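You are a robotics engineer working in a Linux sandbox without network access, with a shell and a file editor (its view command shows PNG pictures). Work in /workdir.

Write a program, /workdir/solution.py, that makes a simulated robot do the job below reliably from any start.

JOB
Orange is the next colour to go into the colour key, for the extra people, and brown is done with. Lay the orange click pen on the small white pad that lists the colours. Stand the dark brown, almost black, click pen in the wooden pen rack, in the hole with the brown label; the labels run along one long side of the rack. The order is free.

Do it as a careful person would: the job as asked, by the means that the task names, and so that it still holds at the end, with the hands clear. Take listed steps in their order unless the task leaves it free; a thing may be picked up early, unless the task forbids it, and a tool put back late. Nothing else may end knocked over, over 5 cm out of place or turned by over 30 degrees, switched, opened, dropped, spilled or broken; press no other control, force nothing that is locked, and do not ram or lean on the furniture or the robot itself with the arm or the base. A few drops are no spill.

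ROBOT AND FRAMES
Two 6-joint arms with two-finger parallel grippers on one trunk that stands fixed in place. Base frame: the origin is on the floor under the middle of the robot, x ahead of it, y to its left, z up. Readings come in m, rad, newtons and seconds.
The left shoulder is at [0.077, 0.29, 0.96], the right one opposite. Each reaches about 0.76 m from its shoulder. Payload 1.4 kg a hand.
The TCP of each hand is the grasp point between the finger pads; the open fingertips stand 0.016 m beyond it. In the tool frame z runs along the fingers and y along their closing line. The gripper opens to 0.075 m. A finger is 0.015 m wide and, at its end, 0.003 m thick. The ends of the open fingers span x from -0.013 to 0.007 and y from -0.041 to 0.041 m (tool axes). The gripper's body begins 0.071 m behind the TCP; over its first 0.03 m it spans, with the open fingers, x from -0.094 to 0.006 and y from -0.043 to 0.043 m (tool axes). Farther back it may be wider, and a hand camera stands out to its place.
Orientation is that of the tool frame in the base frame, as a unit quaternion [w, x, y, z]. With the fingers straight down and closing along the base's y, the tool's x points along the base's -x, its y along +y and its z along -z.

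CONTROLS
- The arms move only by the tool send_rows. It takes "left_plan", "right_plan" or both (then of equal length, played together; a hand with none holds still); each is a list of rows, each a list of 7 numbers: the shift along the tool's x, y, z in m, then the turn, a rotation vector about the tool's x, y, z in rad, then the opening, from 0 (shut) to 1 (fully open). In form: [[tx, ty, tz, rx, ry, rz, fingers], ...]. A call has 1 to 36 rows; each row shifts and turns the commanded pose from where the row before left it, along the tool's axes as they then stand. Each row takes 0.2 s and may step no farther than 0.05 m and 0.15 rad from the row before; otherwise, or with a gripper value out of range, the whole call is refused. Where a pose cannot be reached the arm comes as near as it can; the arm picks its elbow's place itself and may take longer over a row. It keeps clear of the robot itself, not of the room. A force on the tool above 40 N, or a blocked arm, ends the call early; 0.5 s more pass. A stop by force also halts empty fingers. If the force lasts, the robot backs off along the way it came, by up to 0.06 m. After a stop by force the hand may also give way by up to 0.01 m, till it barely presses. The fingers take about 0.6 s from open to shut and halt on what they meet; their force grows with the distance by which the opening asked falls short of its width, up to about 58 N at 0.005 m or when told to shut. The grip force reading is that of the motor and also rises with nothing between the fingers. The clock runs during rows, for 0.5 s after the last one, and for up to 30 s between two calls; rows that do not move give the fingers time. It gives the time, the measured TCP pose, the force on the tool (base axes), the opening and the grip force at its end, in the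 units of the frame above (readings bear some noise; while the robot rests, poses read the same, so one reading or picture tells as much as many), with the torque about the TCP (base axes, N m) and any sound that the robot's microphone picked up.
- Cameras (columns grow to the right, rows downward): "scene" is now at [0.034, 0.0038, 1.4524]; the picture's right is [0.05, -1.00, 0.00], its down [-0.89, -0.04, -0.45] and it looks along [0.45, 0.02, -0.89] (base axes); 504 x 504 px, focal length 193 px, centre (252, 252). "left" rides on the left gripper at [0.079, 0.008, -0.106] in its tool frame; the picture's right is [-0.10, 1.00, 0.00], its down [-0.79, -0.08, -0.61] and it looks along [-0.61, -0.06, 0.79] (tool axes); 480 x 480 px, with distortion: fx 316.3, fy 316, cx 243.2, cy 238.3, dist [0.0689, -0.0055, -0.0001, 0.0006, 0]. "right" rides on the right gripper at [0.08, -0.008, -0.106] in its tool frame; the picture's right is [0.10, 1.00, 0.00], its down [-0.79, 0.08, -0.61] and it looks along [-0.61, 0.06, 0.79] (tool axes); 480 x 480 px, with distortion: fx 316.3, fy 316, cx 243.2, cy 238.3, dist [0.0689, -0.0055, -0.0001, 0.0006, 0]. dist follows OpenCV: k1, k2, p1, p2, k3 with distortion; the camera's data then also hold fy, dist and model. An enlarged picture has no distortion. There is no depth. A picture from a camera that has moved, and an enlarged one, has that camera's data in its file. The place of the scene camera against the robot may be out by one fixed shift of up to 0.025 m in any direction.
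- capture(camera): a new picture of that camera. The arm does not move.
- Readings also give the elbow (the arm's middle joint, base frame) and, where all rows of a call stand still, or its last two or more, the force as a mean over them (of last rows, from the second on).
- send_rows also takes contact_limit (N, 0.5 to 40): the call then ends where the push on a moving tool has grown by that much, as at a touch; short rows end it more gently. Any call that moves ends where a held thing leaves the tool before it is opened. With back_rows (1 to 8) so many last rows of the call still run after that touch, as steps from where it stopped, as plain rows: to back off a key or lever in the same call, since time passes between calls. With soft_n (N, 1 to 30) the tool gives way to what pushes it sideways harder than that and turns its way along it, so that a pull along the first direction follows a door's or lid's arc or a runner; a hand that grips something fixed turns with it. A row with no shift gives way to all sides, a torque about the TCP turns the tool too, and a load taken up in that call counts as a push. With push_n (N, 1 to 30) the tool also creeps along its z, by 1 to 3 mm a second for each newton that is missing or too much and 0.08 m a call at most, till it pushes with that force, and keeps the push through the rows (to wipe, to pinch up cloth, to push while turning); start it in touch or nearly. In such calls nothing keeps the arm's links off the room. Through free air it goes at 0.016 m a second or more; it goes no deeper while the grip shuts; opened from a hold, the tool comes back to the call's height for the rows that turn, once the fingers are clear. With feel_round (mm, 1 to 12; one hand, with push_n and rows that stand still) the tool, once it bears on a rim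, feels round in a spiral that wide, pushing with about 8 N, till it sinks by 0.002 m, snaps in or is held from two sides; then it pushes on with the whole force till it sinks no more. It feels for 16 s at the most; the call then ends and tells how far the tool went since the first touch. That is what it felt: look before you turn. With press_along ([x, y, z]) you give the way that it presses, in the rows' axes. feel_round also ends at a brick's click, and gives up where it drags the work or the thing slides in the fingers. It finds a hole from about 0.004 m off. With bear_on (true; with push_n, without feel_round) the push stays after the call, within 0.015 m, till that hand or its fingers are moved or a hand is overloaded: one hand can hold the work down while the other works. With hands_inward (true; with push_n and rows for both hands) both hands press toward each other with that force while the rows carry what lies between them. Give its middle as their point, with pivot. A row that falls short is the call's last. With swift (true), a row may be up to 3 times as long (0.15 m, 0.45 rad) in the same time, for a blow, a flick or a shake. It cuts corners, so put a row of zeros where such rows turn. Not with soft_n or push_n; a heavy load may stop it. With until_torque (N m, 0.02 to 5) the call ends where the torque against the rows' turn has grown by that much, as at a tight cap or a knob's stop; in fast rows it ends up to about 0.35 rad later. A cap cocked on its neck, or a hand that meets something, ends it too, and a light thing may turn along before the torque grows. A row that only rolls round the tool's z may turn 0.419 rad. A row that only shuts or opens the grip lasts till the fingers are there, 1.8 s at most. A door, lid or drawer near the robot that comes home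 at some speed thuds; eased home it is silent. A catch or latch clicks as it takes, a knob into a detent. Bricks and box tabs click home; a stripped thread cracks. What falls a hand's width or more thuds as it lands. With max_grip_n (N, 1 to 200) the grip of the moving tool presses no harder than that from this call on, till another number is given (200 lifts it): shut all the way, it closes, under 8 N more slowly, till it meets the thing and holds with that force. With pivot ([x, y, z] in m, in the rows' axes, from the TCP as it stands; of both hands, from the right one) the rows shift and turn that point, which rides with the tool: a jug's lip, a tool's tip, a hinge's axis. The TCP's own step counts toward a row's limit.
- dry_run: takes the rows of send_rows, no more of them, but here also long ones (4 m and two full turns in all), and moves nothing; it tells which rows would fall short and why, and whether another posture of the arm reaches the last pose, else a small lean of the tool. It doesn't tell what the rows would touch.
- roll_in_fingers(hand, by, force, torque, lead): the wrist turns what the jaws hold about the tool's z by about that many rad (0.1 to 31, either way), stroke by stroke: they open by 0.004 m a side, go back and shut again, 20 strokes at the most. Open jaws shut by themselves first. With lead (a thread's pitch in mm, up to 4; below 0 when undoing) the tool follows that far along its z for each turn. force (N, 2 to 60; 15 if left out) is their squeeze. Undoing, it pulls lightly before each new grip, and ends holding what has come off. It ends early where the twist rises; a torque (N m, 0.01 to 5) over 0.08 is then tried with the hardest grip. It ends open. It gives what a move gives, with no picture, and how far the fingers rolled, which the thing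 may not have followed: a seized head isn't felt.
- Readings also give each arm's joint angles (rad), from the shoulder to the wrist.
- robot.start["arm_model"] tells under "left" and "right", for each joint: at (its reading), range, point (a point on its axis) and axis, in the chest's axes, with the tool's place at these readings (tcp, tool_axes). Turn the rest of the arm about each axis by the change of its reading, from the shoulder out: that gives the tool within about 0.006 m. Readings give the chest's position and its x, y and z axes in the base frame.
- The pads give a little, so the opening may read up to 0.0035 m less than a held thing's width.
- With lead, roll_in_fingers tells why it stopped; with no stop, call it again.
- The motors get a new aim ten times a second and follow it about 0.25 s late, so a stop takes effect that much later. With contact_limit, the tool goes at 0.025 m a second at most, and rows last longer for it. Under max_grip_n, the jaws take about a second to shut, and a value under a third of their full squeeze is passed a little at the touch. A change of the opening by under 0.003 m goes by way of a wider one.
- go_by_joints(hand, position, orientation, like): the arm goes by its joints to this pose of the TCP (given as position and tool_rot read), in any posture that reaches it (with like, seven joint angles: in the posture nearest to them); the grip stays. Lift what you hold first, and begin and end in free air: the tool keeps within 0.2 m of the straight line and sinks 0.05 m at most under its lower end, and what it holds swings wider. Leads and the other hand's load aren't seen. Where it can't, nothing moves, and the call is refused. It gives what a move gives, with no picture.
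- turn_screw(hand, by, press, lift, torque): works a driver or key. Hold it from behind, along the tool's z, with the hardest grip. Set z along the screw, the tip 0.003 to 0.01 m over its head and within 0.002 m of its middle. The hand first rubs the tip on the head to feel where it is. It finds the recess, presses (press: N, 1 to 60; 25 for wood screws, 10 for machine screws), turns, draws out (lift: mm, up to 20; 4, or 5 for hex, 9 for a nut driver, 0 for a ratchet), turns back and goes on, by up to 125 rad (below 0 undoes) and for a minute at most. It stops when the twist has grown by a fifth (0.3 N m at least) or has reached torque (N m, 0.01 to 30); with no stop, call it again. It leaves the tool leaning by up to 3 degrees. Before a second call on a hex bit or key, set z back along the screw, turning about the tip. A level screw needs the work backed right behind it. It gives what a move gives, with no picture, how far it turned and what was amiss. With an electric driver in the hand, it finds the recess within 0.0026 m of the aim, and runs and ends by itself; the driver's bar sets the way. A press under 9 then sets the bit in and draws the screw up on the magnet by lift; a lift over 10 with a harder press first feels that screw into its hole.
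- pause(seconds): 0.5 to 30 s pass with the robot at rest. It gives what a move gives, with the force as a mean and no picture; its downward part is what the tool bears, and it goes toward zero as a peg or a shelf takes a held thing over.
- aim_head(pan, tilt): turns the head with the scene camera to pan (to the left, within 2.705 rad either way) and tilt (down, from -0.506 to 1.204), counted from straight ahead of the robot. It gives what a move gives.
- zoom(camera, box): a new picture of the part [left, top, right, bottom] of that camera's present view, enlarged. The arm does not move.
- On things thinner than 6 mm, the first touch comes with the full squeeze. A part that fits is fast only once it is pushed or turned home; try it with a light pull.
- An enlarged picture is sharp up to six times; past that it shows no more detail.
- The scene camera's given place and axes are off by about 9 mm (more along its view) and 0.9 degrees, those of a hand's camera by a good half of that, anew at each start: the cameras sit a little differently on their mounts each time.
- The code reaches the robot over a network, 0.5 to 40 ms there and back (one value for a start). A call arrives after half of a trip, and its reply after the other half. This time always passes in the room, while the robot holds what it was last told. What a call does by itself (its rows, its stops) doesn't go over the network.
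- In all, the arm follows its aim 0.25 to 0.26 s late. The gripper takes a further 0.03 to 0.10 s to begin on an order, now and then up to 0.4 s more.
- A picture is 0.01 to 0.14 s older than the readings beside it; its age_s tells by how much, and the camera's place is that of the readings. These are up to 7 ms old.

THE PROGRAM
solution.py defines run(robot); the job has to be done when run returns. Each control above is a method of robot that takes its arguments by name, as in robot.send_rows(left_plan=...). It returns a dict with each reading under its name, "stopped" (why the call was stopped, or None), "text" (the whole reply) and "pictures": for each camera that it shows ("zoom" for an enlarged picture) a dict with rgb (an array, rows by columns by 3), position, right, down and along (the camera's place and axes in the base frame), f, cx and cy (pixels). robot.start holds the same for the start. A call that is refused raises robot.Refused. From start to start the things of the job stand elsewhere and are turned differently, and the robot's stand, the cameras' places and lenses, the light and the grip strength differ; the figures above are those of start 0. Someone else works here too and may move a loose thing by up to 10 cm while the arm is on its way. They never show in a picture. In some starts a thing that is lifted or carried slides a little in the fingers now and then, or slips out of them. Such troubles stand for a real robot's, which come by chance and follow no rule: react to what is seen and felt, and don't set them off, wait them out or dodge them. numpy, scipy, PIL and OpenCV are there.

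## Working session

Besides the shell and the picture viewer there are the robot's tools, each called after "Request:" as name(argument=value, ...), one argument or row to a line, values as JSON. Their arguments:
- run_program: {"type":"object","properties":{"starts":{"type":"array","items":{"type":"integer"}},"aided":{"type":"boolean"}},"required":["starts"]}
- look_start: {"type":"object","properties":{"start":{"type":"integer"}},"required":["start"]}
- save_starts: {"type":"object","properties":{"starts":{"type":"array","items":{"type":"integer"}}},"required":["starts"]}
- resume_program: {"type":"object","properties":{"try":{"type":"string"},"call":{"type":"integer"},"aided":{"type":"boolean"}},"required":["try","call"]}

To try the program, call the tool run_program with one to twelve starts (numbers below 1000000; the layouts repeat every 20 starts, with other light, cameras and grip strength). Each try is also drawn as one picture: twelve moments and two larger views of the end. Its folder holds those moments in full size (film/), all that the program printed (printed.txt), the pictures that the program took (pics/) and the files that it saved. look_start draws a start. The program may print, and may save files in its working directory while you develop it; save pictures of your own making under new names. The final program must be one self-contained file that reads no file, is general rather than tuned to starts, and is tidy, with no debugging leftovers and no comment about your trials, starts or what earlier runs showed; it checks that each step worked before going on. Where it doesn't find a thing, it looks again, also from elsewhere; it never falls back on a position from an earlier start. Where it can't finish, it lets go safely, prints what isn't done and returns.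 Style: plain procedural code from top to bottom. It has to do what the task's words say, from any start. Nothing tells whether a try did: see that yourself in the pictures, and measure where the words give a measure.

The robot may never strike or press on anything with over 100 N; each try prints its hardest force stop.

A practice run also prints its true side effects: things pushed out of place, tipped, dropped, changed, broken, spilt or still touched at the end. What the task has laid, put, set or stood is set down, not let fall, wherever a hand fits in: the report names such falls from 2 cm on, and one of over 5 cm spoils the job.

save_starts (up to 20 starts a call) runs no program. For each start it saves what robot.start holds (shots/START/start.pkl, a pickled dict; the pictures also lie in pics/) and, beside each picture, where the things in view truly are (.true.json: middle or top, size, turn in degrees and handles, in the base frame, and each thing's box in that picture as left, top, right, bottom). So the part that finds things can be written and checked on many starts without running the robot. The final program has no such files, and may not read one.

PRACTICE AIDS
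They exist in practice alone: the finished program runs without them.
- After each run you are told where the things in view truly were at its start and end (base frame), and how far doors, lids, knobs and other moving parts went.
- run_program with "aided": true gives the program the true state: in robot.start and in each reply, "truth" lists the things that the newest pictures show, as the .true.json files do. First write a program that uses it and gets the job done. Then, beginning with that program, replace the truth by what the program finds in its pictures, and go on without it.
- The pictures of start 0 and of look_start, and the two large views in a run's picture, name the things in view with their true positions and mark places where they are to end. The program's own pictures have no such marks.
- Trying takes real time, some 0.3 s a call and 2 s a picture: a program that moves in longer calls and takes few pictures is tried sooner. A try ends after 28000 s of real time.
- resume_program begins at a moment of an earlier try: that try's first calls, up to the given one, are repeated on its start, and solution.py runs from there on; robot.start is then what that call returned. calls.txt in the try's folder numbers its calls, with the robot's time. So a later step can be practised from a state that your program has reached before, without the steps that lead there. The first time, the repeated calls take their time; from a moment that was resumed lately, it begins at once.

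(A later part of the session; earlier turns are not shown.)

Request:
run_program(
  starts=[30040,41161,52282,63403,74524,85645,96766,107887,219008,330129],
)

```text
start 30040: the program ran to its end; ended at 323 s after 111 calls; force stops 0; side effects: none; picture: runs/026_start30040/film.png
truly, at the start (base frame, m): orange click pen middle [0.498, -0.135, 0.765], turned 164.0 degrees; color key pad middle [0.655, -0.121, 0.763], turned 59.0 degrees; brown click pen middle [0.418, -0.001, 0.765], turned -179.0 degrees; brown rack hole top [0.412, 0.21, 0.77], turned -45.0 degrees; pen rack middle [0.403, 0.219, 0.789], turned -45.0 degrees; brown pen clip middle [0.462, 0.0, 0.772], turned to -0.0 degrees (shut 0.0, open 9.0); brown pen button middle [0.482, 0.0, 0.765], slid to -0.0 (shut 0.0, open 0.008); orange pen clip middle [0.541, -0.148, 0.772], turned to -0.0 degrees (shut 0.0, open 9.0); lime green pen button middle [0.574, 0.121, 0.765], slid to -0.0 (shut 0.0, open 0.008); teal pen button middle [0.522, 0.266, 0.765], slid to -0.0 (shut 0.0, open 0.008); blue pen button middle [0.587, 0.134, 0.765], slid to 0.0035 (shut 0.0, open 0.008); blue pen clip middle [0.595, 0.119, 0.769], turned to -0.0 degrees (shut 0.0, open 9.0); lime green pen clip middle [0.594, 0.116, 0.765], turned to -0.0 degrees (shut 0.0, open 9.0); teal pen clip middle [0.53, 0.285, 0.769], turned to -0.0 degrees (shut 0.0, open 9.0); coaster middle [0.438, 0.382, 0.763], turned -45.0 degrees; lime green click pen middle [0.627, 0.085, 0.765], turned -34.0 degrees
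truly, at the end (base frame, m): orange click pen middle [0.659, -0.126, 0.772], turned 164.0 degrees; color key pad middle [0.655, -0.121, 0.763], turned 59.0 degrees; brown click pen middle [0.416, 0.211, 0.837], turned -140.0 degrees; brown rack hole top [0.412, 0.21, 0.77], turned -45.0 degrees; yellow pencil middle [0.264, 0.568, 0.763], turned 48.0 degrees; notepad middle [0.347, 0.495, 0.763], turned -48.0 degrees; eraser middle [0.191, 0.587, 0.766], turned 35.0 degrees; coaster middle [0.438, 0.382, 0.763], turned -45.0 degrees; brown pen clip middle [0.416, 0.208, 0.882], turned to -0.0 degrees (shut 0.0, open 9.0); pen rack middle [0.403, 0.219, 0.789], turned -45.0 degrees; teal pen clip middle [0.53, 0.285, 0.769], turned to -0.0 degrees (shut 0.0, open 9.0); teal pen button middle [0.522, 0.266, 0.765], slid to -0.0 (shut 0.0, open 0.008); teal click pen middle [0.564, 0.314, 0.765], turned 49.0 degrees; purple pen button middle [0.535, 0.264, 0.765], slid to -0.0 (shut 0.0, open 0.008); purple pen clip middle [0.553, 0.274, 0.769], turned to -0.0 degrees (shut 0.0, open 9.0); red pen clip middle [0.548, 0.257, 0.771], turned to -0.0 degrees (shut 0.0, open 9.0)
truly, parts that move: brown pen clip turns from 0 (shut) to 9 (open) degrees: -0 at the start, -0 to -0 on the way, -0 at the end; brown pen button slides from 0 (shut) to 8 (open) mm: -0 at the start, -0 to -0 on the way, -0 at the end; orange pen clip turns from 0 (shut) to 9 (open) degrees: -0 at the start, -0 to -0 on the way, -0 at the end; lime green pen button slides from 0 (shut) to 8 (open) mm: -0 at the start, -0 to -0 on the way, -0 at the end; teal pen button slides from 0 (shut) to 8 (open) mm: -0 at the start, -0 to -0 on the way, -0 at the end; blue pen button slides from 0 (shut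) to 8 (open) mm: 3.5 at the start, 3.5 to 3.5 on the way, 3.5 at the end; blue pen clip turns from 0 (shut) to 9 (open) degrees: -0 at the start, -0 to -0 on the way, -0 at the end; lime green pen clip turns from 0 (shut) to 9 (open) degrees: -0 at the start, -0 to -0 on the way, -0 at the end

start 41161: the program ran to its end; ended at 331 s after 112 calls; force stops 0; side effects: none; picture: runs/026_start41161/film.png
truly, at the start (base frame, m): orange click pen middle [0.49, -0.087, 0.765], turned -58.0 degrees; color key pad middle [0.64, -0.278, 0.763], turned 42.0 degrees; brown click pen middle [0.443, 0.029, 0.765], turned -151.0 degrees; brown rack hole top [0.377, 0.175, 0.77], turned -45.0 degrees; pen rack middle [0.368, 0.184, 0.789], turned -45.0 degrees; orange pen clip middle [0.467, -0.049, 0.772], turned to -0.0 degrees (shut 0.0, open 9.0); brown pen clip middle [0.482, 0.051, 0.772], turned to -0.0 degrees (shut 0.0, open 9.0); orange pen button middle [0.457, -0.033, 0.765], slid to -0.0 (shut 0.0, open 0.008); teal pen button middle [0.487, 0.231, 0.765], slid to -0.0 (shut 0.0, open 0.008); red pen button middle [0.503, 0.204, 0.765], slid to -0.0 (shut 0.0, open 0.008); lime green pen button middle [0.539, 0.085, 0.765], slid to -0.0 (shut 0.0, open 0.008); purple pen button middle [0.5, 0.229, 0.765], slid to -0.0 (shut 0.0, open 0.008); red pen clip middle [0.512, 0.222, 0.771], turned to -0.0 degrees (shut 0.0, open 9.0); teal pen clip middle [0.495, 0.249, 0.769], turned to -0.0 degrees (shut 0.0, open 9.0); blue pen clip middle [0.56, 0.084, 0.769], turned to -0.0 degrees (shut 0.0, open 9.0); lime green pen clip middle [0.559, 0.081, 0.765], turned to -0.0 degrees (shut 0.0, open 9.0)
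truly, at the end (base frame, m): orange click pen middle [0.637, -0.282, 0.772], turned -49.0 degrees; color key pad middle [0.638, -0.28, 0.763], turned 42.0 degrees; brown click pen middle [0.382, 0.175, 0.837], turned -179.0 degrees; brown rack hole top [0.377, 0.175, 0.77], turned -45.0 degrees; yellow pencil middle [0.229, 0.533, 0.763], turned 48.0 degrees; notepad middle [0.311, 0.46, 0.763], turned -48.0 degrees; eraser middle [0.156, 0.552, 0.766], turned 35.0 degrees; coaster middle [0.403, 0.346, 0.763], turned -45.0 degrees; brown pen clip middle [0.388, 0.167, 0.881], turned to -0.0 degrees (shut 0.0, open 9.0); pen rack middle [0.368, 0.184, 0.789], turned -45.0 degrees; teal pen clip middle [0.495, 0.249, 0.769], turned to -0.0 degrees (shut 0.0, open 9.0); teal pen button middle [0.487, 0.231, 0.765], slid to -0.0 (shut 0.0, open 0.008); teal click pen middle [0.529, 0.279, 0.765], turned 49.0 degrees; purple pen button middle [0.5, 0.229, 0.765], slid to -0.0 (shut 0.0, open 0.008); purple click pen middle [0.543, 0.276, 0.765], turned 48.0 degrees; purple pen clip middle [0.518, 0.239, 0.769], turned to -0.0 degrees (shut 0.0, open 9.0)
truly, parts that move: orange pen clip turns from 0 (shut) to 9 (open) degrees: -0 at the start, -0 to -0 on the way, -0 at the end; brown pen clip turns from 0 (shut) to 9 (open) degrees: -0 at the start, -0 to -0 on the way, -0 at the end; orange pen button slides from 0 (shut) to 8 (open) mm: -0 at the start, -0 to -0 on the way, -0 at the end; teal pen button slides from 0 (shut) to 8 (open) mm: -0 at the start, -0 to -0 on the way, -0 at the end; red pen button slides from 0 (shut) to 8 (open) mm: -0 at the start, -0 to -0 on the way, -0 at the end; lime green pen button slides from 0 (shut) to 8 (open) mm: -0 at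 the start, -0 to -0 on the way, -0 at the end; purple pen button slides from 0 (shut) to 8 (open) mm: -0 at the start, -0 to -0 on the way, -0 at the end; red pen clip turns from 0 (shut) to 9 (open) degrees: -0 at the start, -0 to -0 on the way, -0 at the end

start 52282: the program ran to its end; ended at 311 s after 105 calls; force stops 0; side effects: none; picture: runs/026_start52282/film.png
truly, at the start (base frame, m): orange click pen middle [0.413, -0.107, 0.765], turned -155.0 degrees; color key pad middle [0.605, -0.232, 0.763], turned -6.0 degrees; brown click pen middle [0.332, -0.028, 0.765], turned -81.0 degrees; brown rack hole top [0.342, 0.139, 0.77], turned -45.0 degrees; pen rack middle [0.332, 0.148, 0.789], turned -45.0 degrees; brown pen clip middle [0.326, 0.016, 0.772], turned to -0.0 degrees (shut 0.0, open 9.0); brown pen button middle [0.323, 0.035, 0.765], slid to -0.0 (shut 0.0, open 0.008); orange pen clip middle [0.454, -0.088, 0.772], turned to -0.0 degrees (shut 0.0, open 9.0); orange pen button middle [0.471, -0.08, 0.765], slid to -0.0 (shut 0.0, open 0.008); red pen button middle [0.468, 0.169, 0.765], slid to -0.0 (shut 0.0, open 0.008); red pen clip middle [0.477, 0.186, 0.771], turned to -0.0 degrees (shut 0.0, open 9.0); teal pen clip middle [0.459, 0.214, 0.769], turned to -0.0 degrees (shut 0.0, open 9.0); green pen button middle [0.497, 0.164, 0.765], slid to 0.0035 (shut 0.0, open 0.008); lime green pen button middle [0.503, 0.05, 0.765], slid to -0.0 (shut 0.0, open 0.008); blue pen button middle [0.516, 0.063, 0.765], slid to 0.0035 (shut 0.0, open 0.008); green pen clip middle [0.512, 0.172, 0.769], turned to -0.0 degrees (shut 0.0, open 9.0)
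truly, at the end (base frame, m): orange click pen middle [0.601, -0.233, 0.772], turned 85.0 degrees; color key pad middle [0.604, -0.232, 0.763], turned -6.0 degrees; brown click pen middle [0.347, 0.139, 0.836], turned 177.0 degrees; brown rack hole top [0.342, 0.139, 0.77], turned -45.0 degrees; notepad middle [0.276, 0.424, 0.763], turned -48.0 degrees; yellow pencil middle [0.194, 0.498, 0.763], turned 48.0 degrees; coaster middle [0.368, 0.311, 0.763], turned -45.0 degrees; pen rack middle [0.332, 0.148, 0.789], turned -45.0 degrees; teal pen clip middle [0.459, 0.214, 0.769], turned to -0.0 degrees (shut 0.0, open 9.0); teal click pen middle [0.494, 0.243, 0.765], turned 49.0 degrees; teal pen button middle [0.451, 0.195, 0.765], slid to -0.0 (shut 0.0, open 0.008); purple click pen middle [0.508, 0.241, 0.765], turned 48.0 degrees; purple pen button middle [0.465, 0.193, 0.765], slid to -0.0 (shut 0.0, open 0.008); purple pen clip middle [0.482, 0.203, 0.769], turned to -0.0 degrees (shut 0.0, open 9.0); red pen clip middle [0.477, 0.186, 0.771], turned to -0.0 degrees (shut 0.0, open 9.0); red click pen middle [0.507, 0.219, 0.765], turned 52.0 degrees
truly, parts that move: brown pen clip turns from 0 (shut) to 9 (open) degrees: -0 at the start, -0 to -0 on the way, -0 at the end; brown pen button slides from 0 (shut) to 8 (open) mm: -0 at the start, -0 to -0 on the way, -0 at the end; orange pen clip turns from 0 (shut) to 9 (open) degrees: -0 at the start, -0 to -0 on the way, -0 at the end; orange pen button slides from 0 (shut) to 8 (open) mm: -0 at the start, -0 to -0 on the way, -0 at the end; red pen button slides from 0 (shut) to 8 (open) mm: -0 at the start, -0 to -0 on the way, -0 at the end; red pen clip turns from 0 (shut) to 9 (open) degrees: -0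 at the start, -0 to -0 on the way, -0 at the end; teal pen clip turns from 0 (shut) to 9 (open) degrees: -0 at the start, -0 to -0 on the way, -0 at the end; green pen button slides from 0 (shut) to 8 (open) mm: 3.5 at the start, 3.5 to 3.5 on the way, 3.5 at the end

start 63403: the program ran to its end; ended at 233 s after 82 calls; force stops 0; side effects: none; picture: runs/026_start63403/film.png
truly, at the start (base frame, m): orange click pen middle [0.441, -0.024, 0.765], turned 87.0 degrees; color key pad middle [0.593, -0.262, 0.763], turned 95.0 degrees; brown click pen middle [0.316, 0.056, 0.765], turned 124.0 degrees; brown rack hole top [0.377, 0.175, 0.77], turned -45.0 degrees; brown pen clip middle [0.341, 0.019, 0.772], turned to -0.0 degrees (shut 0.0, open 9.0); orange pen clip middle [0.438, -0.069, 0.772], turned to -0.0 degrees (shut 0.0, open 9.0); orange pen button middle [0.437, -0.088, 0.765], slid to -0.0 (shut 0.0, open 0.008); brown pen button middle [0.352, 0.003, 0.765], slid to -0.0 (shut 0.0, open 0.008); pen rack middle [0.368, 0.184, 0.789], turned -45.0 degrees; red pen button middle [0.503, 0.204, 0.765], slid to -0.0 (shut 0.0, open 0.008); lime green pen button middle [0.539, 0.085, 0.765], slid to -0.0 (shut 0.0, open 0.008); purple pen button middle [0.5, 0.229, 0.765], slid to -0.0 (shut 0.0, open 0.008); red pen clip middle [0.512, 0.222, 0.771], turned to -0.0 degrees (shut 0.0, open 9.0); blue pen clip middle [0.56, 0.084, 0.769], turned to -0.0 degrees (shut 0.0, open 9.0); lime green pen clip middle [0.559, 0.081, 0.765], turned to -0.0 degrees (shut 0.0, open 9.0); green pen button middle [0.532, 0.199, 0.765], slid to 0.0035 (shut 0.0, open 0.008)
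truly, at the end (base frame, m): orange click pen middle [0.595, -0.262, 0.772], turned 5.0 degrees; color key pad middle [0.592, -0.263, 0.763], turned 95.0 degrees; brown click pen middle [0.383, 0.175, 0.836], turned 180.0 degrees; brown rack hole top [0.377, 0.175, 0.77], turned -45.0 degrees; notepad middle [0.311, 0.46, 0.763], turned -48.0 degrees; yellow pencil middle [0.229, 0.533, 0.763], turned 48.0 degrees; eraser middle [0.156, 0.552, 0.766], turned 35.0 degrees; coaster middle [0.403, 0.346, 0.763], turned -45.0 degrees; brown pen clip middle [0.388, 0.167, 0.881], turned to -0.0 degrees (shut 0.0, open 9.0); pen rack middle [0.368, 0.184, 0.789], turned -45.0 degrees; teal pen clip middle [0.495, 0.249, 0.769], turned to -0.0 degrees (shut 0.0, open 9.0); teal pen button middle [0.487, 0.231, 0.765], slid to -0.0 (shut 0.0, open 0.008); teal click pen middle [0.529, 0.279, 0.765], turned 49.0 degrees; purple pen button middle [0.5, 0.229, 0.765], slid to -0.0 (shut 0.0, open 0.008); purple click pen middle [0.543, 0.276, 0.765], turned 48.0 degrees; purple pen clip middle [0.518, 0.239, 0.769], turned to -0.0 degrees (shut 0.0, open 9.0)
truly, parts that move: brown pen clip turns from 0 (shut) to 9 (open) degrees: -0 at the start, -0 to -0 on the way, -0 at the end; orange pen clip turns from 0 (shut) to 9 (open) degrees: -0 at the start, -0 to -0 on the way, -0 at the end; orange pen button slides from 0 (shut) to 8 (open) mm: -0 at the start, -0 to -0 on the way, -0 at the end; brown pen button slides from 0 (shut) to 8 (open) mm: -0 at the start, -0 to -0 on the way, -0 at the end; red pen button slides from 0 (shut) to 8 (open) mm: -0 at the start, -0 to -0 on the way, -0 at the end; lime green pen button slides from 0 (shut) to 8 (open) mm: -0 at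 the start, -0 to -0 on the way, -0 at the end; purple pen button slides from 0 (shut) to 8 (open) mm: -0 at the start, -0 to -0 on the way, -0 at the end; red pen clip turns from 0 (shut) to 9 (open) degrees: -0 at the start, -0 to -0 on the way, -0 at the end

start 74524: the program ran to its end; ended at 317 s after 104 calls; force stops 0; side effects: none; picture: runs/026_start74524/film.png
truly, at the start (base frame, m): orange click pen middle [0.413, -0.086, 0.765], turned -77.0 degrees; color key pad middle [0.576, -0.203, 0.763], turned -167.0 degrees; brown click pen middle [0.296, -0.037, 0.765], turned 60.0 degrees; brown rack hole top [0.342, 0.139, 0.77], turned -45.0 degrees; pen rack middle [0.332, 0.148, 0.789], turned -45.0 degrees; brown pen clip middle [0.274, -0.076, 0.772], turned to -0.0 degrees (shut 0.0, open 9.0); brown pen button middle [0.264, -0.092, 0.765], slid to -0.0 (shut 0.0, open 0.008); orange pen button middle [0.398, -0.024, 0.765], slid to -0.0 (shut 0.0, open 0.008); orange pen clip middle [0.402, -0.043, 0.772], turned to -0.0 degrees (shut 0.0, open 9.0); red pen button middle [0.468, 0.169, 0.765], slid to -0.0 (shut 0.0, open 0.008); red pen clip middle [0.477, 0.186, 0.771], turned to -0.0 degrees (shut 0.0, open 9.0); teal pen clip middle [0.459, 0.214, 0.769], turned to -0.0 degrees (shut 0.0, open 9.0); lime green pen button middle [0.503, 0.05, 0.765], slid to -0.0 (shut 0.0, open 0.008); green pen button middle [0.497, 0.164, 0.765], slid to 0.0035 (shut 0.0, open 0.008); blue pen button middle [0.516, 0.063, 0.765], slid to 0.0035 (shut 0.0, open 0.008); blue pen clip middle [0.525, 0.049, 0.769], turned to -0.0 degrees (shut 0.0, open 9.0)
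truly, at the end (base frame, m): orange click pen middle [0.569, -0.207, 0.772], turned -77.0 degrees; color key pad middle [0.576, -0.203, 0.763], turned -167.0 degrees; brown click pen middle [0.346, 0.14, 0.837], turned -160.0 degrees; brown rack hole top [0.342, 0.139, 0.77], turned -45.0 degrees; notepad middle [0.276, 0.424, 0.763], turned -48.0 degrees; yellow pencil middle [0.194, 0.498, 0.763], turned 48.0 degrees; coaster middle [0.368, 0.311, 0.763], turned -45.0 degrees; pen rack middle [0.332, 0.148, 0.789], turned -45.0 degrees; teal pen clip middle [0.459, 0.214, 0.769], turned to -0.0 degrees (shut 0.0, open 9.0); teal click pen middle [0.494, 0.243, 0.765], turned 49.0 degrees; teal pen button middle [0.451, 0.195, 0.765], slid to -0.0 (shut 0.0, open 0.008); purple click pen middle [0.508, 0.241, 0.765], turned 48.0 degrees; purple pen button middle [0.465, 0.193, 0.765], slid to -0.0 (shut 0.0, open 0.008); purple pen clip middle [0.482, 0.203, 0.769], turned to -0.0 degrees (shut 0.0, open 9.0); red pen clip middle [0.477, 0.186, 0.771], turned to -0.0 degrees (shut 0.0, open 9.0); red click pen middle [0.507, 0.219, 0.765], turned 52.0 degrees
truly, parts that move: brown pen clip turns from 0 (shut) to 9 (open) degrees: -0 at the start, -0 to -0 on the way, -0 at the end; brown pen button slides from 0 (shut) to 8 (open) mm: -0 at the start, -0 to -0 on the way, -0 at the end; orange pen button slides from 0 (shut) to 8 (open) mm: -0 at the start, -0 to -0 on the way, -0 at the end; orange pen clip turns from 0 (shut) to 9 (open) degrees: -0 at the start, -0 to -0 on the way, -0 at the end; red pen button slides from 0 (shut) to 8 (open) mm: -0 at the start, -0 to -0 on the way, -0 at the end; red pen clip turns from 0 (shut) to 9 (open) degrees: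 -0 at the start, -0 to -0 on the way, -0 at the end; teal pen clip turns from 0 (shut) to 9 (open) degrees: -0 at the start, -0 to -0 on the way, -0 at the end; lime green pen button slides from 0 (shut) to 8 (open) mm: -0 at the start, -0 to -0 on the way, -0 at the end

start 85645: the program ran to its end; ended at 338 s after 115 calls; force stops 0; side effects: none; picture: runs/026_start85645/film.png
truly, at the start (base frame, m): orange click pen middle [0.447, 0.04, 0.765], turned 85.0 degrees; color key pad middle [0.541, -0.118, 0.763], turned -133.0 degrees; brown click pen middle [0.285, 0.085, 0.765], turned 174.0 degrees; brown rack hole top [0.341, 0.21, 0.77], turned -45.0 degrees; pen rack middle [0.332, 0.219, 0.789], turned -45.0 degrees; teal pen button middle [0.451, 0.266, 0.765], slid to -0.0 (shut 0.0, open 0.008); teal pen clip middle [0.459, 0.285, 0.769], turned to -0.0 degrees (shut 0.0, open 9.0); red pen button middle [0.468, 0.24, 0.765], slid to -0.0 (shut 0.0, open 0.008); red pen clip middle [0.477, 0.257, 0.771], turned to -0.0 degrees (shut 0.0, open 9.0); purple pen button middle [0.464, 0.264, 0.765], slid to -0.0 (shut 0.0, open 0.008); purple pen clip middle [0.482, 0.274, 0.769], turned to -0.0 degrees (shut 0.0, open 9.0); orange pen clip middle [0.444, -0.005, 0.772], turned to -0.0 degrees (shut 0.0, open 9.0); orange pen button middle [0.442, -0.024, 0.765], slid to -0.0 (shut 0.0, open 0.008); green pen button middle [0.497, 0.235, 0.765], slid to 0.0035 (shut 0.0, open 0.008); brown pen clip middle [0.33, 0.081, 0.772], turned to -0.0 degrees (shut 0.0, open 9.0); coaster middle [0.368, 0.382, 0.763], turned -45.0 degrees
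truly, at the end (base frame, m): orange click pen middle [0.54, -0.119, 0.772], turned -43.0 degrees; color key pad middle [0.541, -0.118, 0.763], turned -133.0 degrees; brown click pen middle [0.346, 0.21, 0.837], turned -169.0 degrees; brown rack hole top [0.341, 0.21, 0.77], turned -45.0 degrees; notepad middle [0.276, 0.495, 0.763], turned -48.0 degrees; yellow pencil middle [0.194, 0.569, 0.763], turned 48.0 degrees; coaster middle [0.368, 0.382, 0.763], turned -45.0 degrees; pen rack middle [0.332, 0.219, 0.789], turned -45.0 degrees; teal pen clip middle [0.459, 0.285, 0.769], turned to -0.0 degrees (shut 0.0, open 9.0); teal pen button middle [0.451, 0.266, 0.765], slid to -0.0 (shut 0.0, open 0.008); teal click pen middle [0.494, 0.314, 0.765], turned 49.0 degrees; purple pen button middle [0.464, 0.264, 0.765], slid to -0.0 (shut 0.0, open 0.008); purple pen clip middle [0.482, 0.274, 0.769], turned to -0.0 degrees (shut 0.0, open 9.0); purple click pen middle [0.507, 0.311, 0.765], turned 48.0 degrees; red pen clip middle [0.477, 0.257, 0.771], turned to -0.0 degrees (shut 0.0, open 9.0); red click pen middle [0.507, 0.29, 0.765], turned 52.0 degrees
truly, parts that move: teal pen button slides from 0 (shut) to 8 (open) mm: -0 at the start, -0 to -0 on the way, -0 at the end; teal pen clip turns from 0 (shut) to 9 (open) degrees: -0 at the start, -0 to -0 on the way, -0 at the end; red pen button slides from 0 (shut) to 8 (open) mm: -0 at the start, -0 to -0 on the way, -0 at the end; red pen clip turns from 0 (shut) to 9 (open) degrees: -0 at the start, -0 to -0 on the way, -0 at the end; purple pen button slides from 0 (shut) to 8 (open) mm: -0 at the start, -0 to -0 on the way, -0 at the end; purple pen clip turns from 0 (shut) to 9 (open) degrees: -0 at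 the start, -0 to -0 on the way, -0 at the end; orange pen clip turns from 0 (shut) to 9 (open) degrees: -0 at the start, -0 to -0 on the way, -0 at the end; orange pen button slides from 0 (shut) to 8 (open) mm: -0 at the start, -0 to -0 on the way, -0 at the end

start 96766: the program ran to its end; ended at 329 s after 117 calls; force stops 0; side effects: none; picture: runs/026_start96766/film.png
truly, at the start (base frame, m): orange click pen middle [0.396, -0.115, 0.765], turned 104.0 degrees; color key pad middle [0.65, -0.22, 0.763], turned 50.0 degrees; brown click pen middle [0.476, -0.007, 0.765], turned 37.0 degrees; brown rack hole top [0.377, 0.175, 0.77], turned -45.0 degrees; orange pen clip middle [0.406, -0.159, 0.772], turned to -0.0 degrees (shut 0.0, open 9.0); orange pen button middle [0.411, -0.177, 0.765], slid to -0.0 (shut 0.0, open 0.008); pen rack middle [0.368, 0.184, 0.789], turned -45.0 degrees; brown pen button middle [0.425, -0.046, 0.765], slid to -0.0 (shut 0.0, open 0.008); red pen button middle [0.503, 0.204, 0.765], slid to -0.0 (shut 0.0, open 0.008); lime green pen button middle [0.539, 0.085, 0.765], slid to -0.0 (shut 0.0, open 0.008); purple pen button middle [0.5, 0.229, 0.765], slid to -0.0 (shut 0.0, open 0.008); red pen clip middle [0.512, 0.222, 0.771], turned to -0.0 degrees (shut 0.0, open 9.0); green pen button middle [0.532, 0.199, 0.765], slid to 0.0035 (shut 0.0, open 0.008); blue pen clip middle [0.56, 0.084, 0.769], turned to -0.0 degrees (shut 0.0, open 9.0); purple pen clip middle [0.518, 0.239, 0.769], turned to -0.0 degrees (shut 0.0, open 9.0); lime green pen clip middle [0.559, 0.081, 0.765], turned to -0.0 degrees (shut 0.0, open 9.0)
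truly, at the end (base frame, m): orange click pen middle [0.653, -0.216, 0.772], turned -24.0 degrees; color key pad middle [0.65, -0.224, 0.763], turned 50.0 degrees; brown click pen middle [0.381, 0.174, 0.837], turned 170.0 degrees; brown rack hole top [0.377, 0.175, 0.77], turned -45.0 degrees; notepad middle [0.311, 0.46, 0.763], turned -48.0 degrees; yellow pencil middle [0.229, 0.533, 0.763], turned 48.0 degrees; coaster middle [0.403, 0.346, 0.763], turned -45.0 degrees; pen rack middle [0.368, 0.184, 0.789], turned -45.0 degrees; teal pen clip middle [0.495, 0.249, 0.769], turned to -0.0 degrees (shut 0.0, open 9.0); teal pen button middle [0.487, 0.231, 0.765], slid to -0.0 (shut 0.0, open 0.008); teal click pen middle [0.529, 0.279, 0.765], turned 49.0 degrees; purple pen button middle [0.5, 0.229, 0.765], slid to -0.0 (shut 0.0, open 0.008); purple pen clip middle [0.518, 0.239, 0.769], turned to -0.0 degrees (shut 0.0, open 9.0); purple click pen middle [0.543, 0.276, 0.765], turned 48.0 degrees; red pen clip middle [0.512, 0.222, 0.771], turned to -0.0 degrees (shut 0.0, open 9.0); red click pen middle [0.543, 0.255, 0.765], turned 52.0 degrees
truly, parts that move: orange pen clip turns from 0 (shut) to 9 (open) degrees: -0 at the start, -0 to -0 on the way, -0 at the end; orange pen button slides from 0 (shut) to 8 (open) mm: -0 at the start, -0 to -0 on the way, -0 at the end; brown pen button slides from 0 (shut) to 8 (open) mm: -0 at the start, -0 to -0 on the way, -0 at the end; red pen button slides from 0 (shut) to 8 (open) mm: -0 at the start, -0 to -0 on the way, -0 at the end; lime green pen button slides from 0 (shut) to 8 (open) mm: -0 at the start, -0 to -0 on the way, -0 at the end; purple pen button slides from 0 (shut) to 8 (open) mm: -0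 at the start, -0 to -0 on the way, -0 at the end; red pen clip turns from 0 (shut) to 9 (open) degrees: -0 at the start, -0 to -0 on the way, -0 at the end; green pen button slides from 0 (shut) to 8 (open) mm: 3.5 at the start, 3.5 to 3.5 on the way, 3.5 at the end

start 107887: the program ran to its end; ended at 318 s after 110 calls; force stops 0; side effects: none; picture: runs/026_start107887/film.png
truly, at the start (base frame, m): orange click pen middle [0.417, 0.031, 0.765], turned 70.0 degrees; color key pad middle [0.563, -0.081, 0.763], turned 157.0 degrees; brown click pen middle [0.34, 0.054, 0.765], turned -131.0 degrees; brown rack hole top [0.377, 0.246, 0.77], turned -45.0 degrees; pen rack middle [0.368, 0.255, 0.789], turned -45.0 degrees; brown pen clip middle [0.369, 0.088, 0.772], turned to -0.0 degrees (shut 0.0, open 9.0); brown pen button middle [0.382, 0.102, 0.765], slid to -0.0 (shut 0.0, open 0.008); orange pen clip middle [0.402, -0.011, 0.772], turned to -0.0 degrees (shut 0.0, open 9.0); orange pen button middle [0.395, -0.029, 0.765], slid to -0.0 (shut 0.0, open 0.008); red pen button middle [0.503, 0.275, 0.765], slid to -0.0 (shut 0.0, open 0.008); teal pen button middle [0.487, 0.302, 0.765], slid to -0.0 (shut 0.0, open 0.008); red pen clip middle [0.512, 0.293, 0.771], turned to -0.0 degrees (shut 0.0, open 9.0); purple pen button middle [0.5, 0.3, 0.765], slid to -0.0 (shut 0.0, open 0.008); lime green pen button middle [0.539, 0.156, 0.765], slid to -0.0 (shut 0.0, open 0.008); teal pen clip middle [0.495, 0.32, 0.769], turned to -0.0 degrees (shut 0.0, open 9.0); green pen button middle [0.532, 0.27, 0.765], slid to 0.0035 (shut 0.0, open 0.008)
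truly, at the end (base frame, m): orange click pen middle [0.564, -0.08, 0.772], turned 68.0 degrees; color key pad middle [0.562, -0.08, 0.763], turned 157.0 degrees; brown click pen middle [0.381, 0.246, 0.837], turned -157.0 degrees; brown rack hole top [0.377, 0.246, 0.77], turned -45.0 degrees; notepad middle [0.311, 0.531, 0.763], turned -48.0 degrees; yellow pencil middle [0.229, 0.604, 0.763], turned 48.0 degrees; coaster middle [0.403, 0.417, 0.763], turned -45.0 degrees; brown pen clip middle [0.385, 0.241, 0.882], turned to -0.0 degrees (shut 0.0, open 9.0); pen rack middle [0.368, 0.255, 0.789], turned -45.0 degrees; teal pen clip middle [0.495, 0.32, 0.769], turned to -0.0 degrees (shut 0.0, open 9.0); teal pen button middle [0.487, 0.302, 0.765], slid to -0.0 (shut 0.0, open 0.008); purple pen button middle [0.5, 0.3, 0.765], slid to -0.0 (shut 0.0, open 0.008); teal click pen middle [0.529, 0.349, 0.765], turned 49.0 degrees; purple pen clip middle [0.517, 0.309, 0.769], turned to -0.0 degrees (shut 0.0, open 9.0); red pen clip middle [0.512, 0.293, 0.771], turned to -0.0 degrees (shut 0.0, open 9.0); purple click pen middle [0.543, 0.347, 0.765], turned 48.0 degrees
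truly, parts that move: brown pen clip turns from 0 (shut) to 9 (open) degrees: -0 at the start, -0 to -0 on the way, -0 at the end; brown pen button slides from 0 (shut) to 8 (open) mm: -0 at the start, -0 to -0 on the way, -0 at the end; orange pen clip turns from 0 (shut) to 9 (open) degrees: -0 at the start, -0 to -0 on the way, -0 at the end; orange pen button slides from 0 (shut) to 8 (open) mm: -0 at the start, -0 to -0 on the way, -0 at the end; red pen button slides from 0 (shut) to 8 (open) mm: -0 at the start, -0 to -0 on the way, -0 at the end; teal pen button slides from 0 (shut) to 8 (open) mm: -0 at the start, -0 to -0 on the way, -0 at the end; red pen clip turns from 0 (shut) to 9 (open) degrees: -0 at the start, -0 to -0 on the way, -0 at the end; purple pen button slides from 0 (shut) to 8 (open) mm: -0 at the start, -0 to -0 on the way, -0 at the end

start 219008: the program ran to its end; ended at 236 s after 86 calls; force stops 0; side effects: none; picture: runs/026_start219008/film.png
truly, at the start (base frame, m): orange click pen middle [0.586, -0.054, 0.765], turned -37.0 degrees; color key pad middle [0.579, -0.183, 0.763], turned -143.0 degrees; brown click pen middle [0.34, 0.07, 0.765], turned -36.0 degrees; brown rack hole top [0.377, 0.175, 0.77], turned -45.0 degrees; pen rack middle [0.368, 0.184, 0.789], turned -45.0 degrees; brown pen clip middle [0.303, 0.096, 0.772], turned to -0.0 degrees (shut 0.0, open 9.0); brown pen button middle [0.288, 0.108, 0.765], slid to -0.0 (shut 0.0, open 0.008); orange pen button middle [0.535, -0.015, 0.765], slid to -0.0 (shut 0.0, open 0.008); orange pen clip middle [0.551, -0.027, 0.772], turned to -0.0 degrees (shut 0.0, open 9.0); teal pen button middle [0.487, 0.231, 0.765], slid to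 -0.0 (shut 0.0, open 0.008); red pen button middle [0.503, 0.204, 0.765], slid to -0.0 (shut 0.0, open 0.008); purple pen button middle [0.5, 0.229, 0.765], slid to -0.0 (shut 0.0, open 0.008); red pen clip middle [0.512, 0.222, 0.771], turned to -0.0 degrees (shut 0.0, open 9.0); coaster middle [0.403, 0.346, 0.763], turned -45.0 degrees; purple pen clip middle [0.518, 0.239, 0.769], turned to -0.0 degrees (shut 0.0, open 9.0); green pen button middle [0.532, 0.199, 0.765], slid to 0.0035 (shut 0.0, open 0.008)
truly, at the end (base frame, m): orange click pen middle [0.57, -0.192, 0.772], turned -51.0 degrees; color key pad middle [0.579, -0.183, 0.763], turned -143.0 degrees; brown click pen middle [0.382, 0.174, 0.837], turned 170.0 degrees; brown rack hole top [0.377, 0.175, 0.77], turned -45.0 degrees; yellow pencil middle [0.229, 0.533, 0.763], turned 48.0 degrees; notepad middle [0.311, 0.46, 0.763], turned -48.0 degrees; eraser middle [0.156, 0.552, 0.766], turned 35.0 degrees; coaster middle [0.403, 0.346, 0.763], turned -45.0 degrees; brown pen button middle [0.39, 0.173, 0.9], slid to -0.0 (shut 0.0, open 0.008); brown pen clip middle [0.387, 0.166, 0.881], turned to -0.0 degrees (shut 0.0, open 9.0); pen rack middle [0.368, 0.184, 0.789], turned -45.0 degrees; teal pen clip middle [0.495, 0.249, 0.769], turned to -0.0 degrees (shut 0.0, open 9.0); teal pen button middle [0.487, 0.231, 0.765], slid to -0.0 (shut 0.0, open 0.008); teal click pen middle [0.529, 0.279, 0.765], turned 49.0 degrees; purple pen button middle [0.5, 0.229, 0.765], slid to -0.0 (shut 0.0, open 0.008); purple click pen middle [0.543, 0.276, 0.765], turned 48.0 degrees
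truly, parts that move: brown pen clip turns from 0 (shut) to 9 (open) degrees: -0 at the start, -0 to -0 on the way, -0 at the end; brown pen button slides from 0 (shut) to 8 (open) mm: -0 at the start, -0 to -0 on the way, -0 at the end; orange pen button slides from 0 (shut) to 8 (open) mm: -0 at the start, -0 to -0 on the way, -0 at the end; orange pen clip turns from 0 (shut) to 9 (open) degrees: -0 at the start, -0 to -0 on the way, -0 at the end; teal pen button slides from 0 (shut) to 8 (open) mm: -0 at the start, -0 to -0 on the way, -0 at the end; red pen button slides from 0 (shut) to 8 (open) mm: -0 at the start, -0 to -0 on the way, -0 at the end; purple pen button slides from 0 (shut) to 8 (open) mm: -0 at the start, -0 to -0 on the way, -0 at the end; red pen clip turns from 0 (shut) to 9 (open) degrees: -0 at the start, -0 to -0 on the way, -0 at the end

start 330129: the program ran to its end; ended at 332 s after 114 calls; force stops 0; side effects: none; picture: runs/026_start330129/film.png
truly, at the start (base frame, m): orange click pen middle [0.493, -0.019, 0.765], turned 75.0 degrees; color key pad middle [0.647, -0.243, 0.763], turned -127.0 degrees; brown click pen middle [0.377, 0.036, 0.765], turned -2.0 degrees; brown rack hole top [0.377, 0.175, 0.77], turned -45.0 degrees; brown pen clip middle [0.333, 0.038, 0.772], turned to -0.0 degrees (shut 0.0, open 9.0); pen rack middle [0.368, 0.184, 0.789], turned -45.0 degrees; brown pen button middle [0.313, 0.038, 0.765], slid to -0.0 (shut 0.0, open 0.008); red pen button middle [0.503, 0.204, 0.765], slid to -0.0 (shut 0.0, open 0.008); lime green pen button middle [0.539, 0.085, 0.765], slid to -0.0 (shut 0.0, open 0.008); orange pen clip middle [0.481, -0.062, 0.772], turned to -0.0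 degrees (shut 0.0, open 9.0); teal pen clip middle [0.495, 0.249, 0.769], turned to -0.0 degrees (shut 0.0, open 9.0); blue pen button middle [0.551, 0.099, 0.765], slid to 0.0035 (shut 0.0, open 0.008); orange pen button middle [0.476, -0.081, 0.765], slid to -0.0 (shut 0.0, open 0.008); green pen button middle [0.532, 0.199, 0.765], slid to 0.0035 (shut 0.0, open 0.008); blue pen clip middle [0.56, 0.084, 0.769], turned to -0.0 degrees (shut 0.0, open 9.0); lime green pen clip middle [0.559, 0.081, 0.765], turned to -0.0 degrees (shut 0.0, open 9.0)
truly, at the end (base frame, m): orange click pen middle [0.65, -0.245, 0.772], turned -37.0 degrees; color key pad middle [0.647, -0.243, 0.763], turned -127.0 degrees; brown click pen middle [0.379, 0.177, 0.837], turned -142.0 degrees; brown rack hole top [0.377, 0.175, 0.77], turned -45.0 degrees; notepad middle [0.311, 0.46, 0.763], turned -48.0 degrees; yellow pencil middle [0.229, 0.533, 0.763], turned 48.0 degrees; coaster middle [0.403, 0.346, 0.763], turned -45.0 degrees; brown pen button middle [0.382, 0.18, 0.901], slid to -0.0 (shut 0.0, open 0.008); pen rack middle [0.368, 0.184, 0.789], turned -45.0 degrees; teal pen clip middle [0.495, 0.249, 0.769], turned to -0.0 degrees (shut 0.0, open 9.0); teal pen button middle [0.487, 0.231, 0.765], slid to -0.0 (shut 0.0, open 0.008); teal click pen middle [0.529, 0.279, 0.765], turned 49.0 degrees; purple pen button middle [0.5, 0.229, 0.765], slid to -0.0 (shut 0.0, open 0.008); purple click pen middle [0.543, 0.276, 0.765], turned 48.0 degrees; purple pen clip middle [0.518, 0.239, 0.769], turned to -0.0 degrees (shut 0.0, open 9.0); red pen clip middle [0.512, 0.222, 0.771], turned to -0.0 degrees (shut 0.0, open 9.0)
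truly, parts that move: brown pen clip turns from 0 (shut) to 9 (open) degrees: -0 at the start, -0 to -0 on the way, -0 at the end; brown pen button slides from 0 (shut) to 8 (open) mm: -0 at the start, -0 to -0 on the way, -0 at the end; red pen button slides from 0 (shut) to 8 (open) mm: -0 at the start, -0 to -0 on the way, -0 at the end; lime green pen button slides from 0 (shut) to 8 (open) mm: -0 at the start, -0 to -0 on the way, -0 at the end; orange pen clip turns from 0 (shut) to 9 (open) degrees: -0 at the start, -0 to -0 on the way, -0 at the end; teal pen clip turns from 0 (shut) to 9 (open) degrees: -0 at the start, -0 to -0 on the way, -0 at the end; blue pen button slides from 0 (shut) to 8 (open) mm: 3.5 at the start, 3.5 to 3.5 on the way, 3.5 at the end; orange pen button slides from 0 (shut) to 8 (open) mm: -0 at the start, -0 to -0 on the way, -0 at the end
```

```bash
cd /workdir; md5sum solution.py main.py; ls runs | tail -12; cat runs/026_*/printed.txt
```

```text
c3bf02b2904bdd4a343cda77aedf1b9a  solution.py
c3bf02b2904bdd4a343cda77aedf1b9a  main.py
025_start20818
025_start21919
026_start107887
026_start219008
026_start30040
026_start330129
026_start41161
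026_start52282
026_start63403
026_start74524
026_start85645
026_start96766
```

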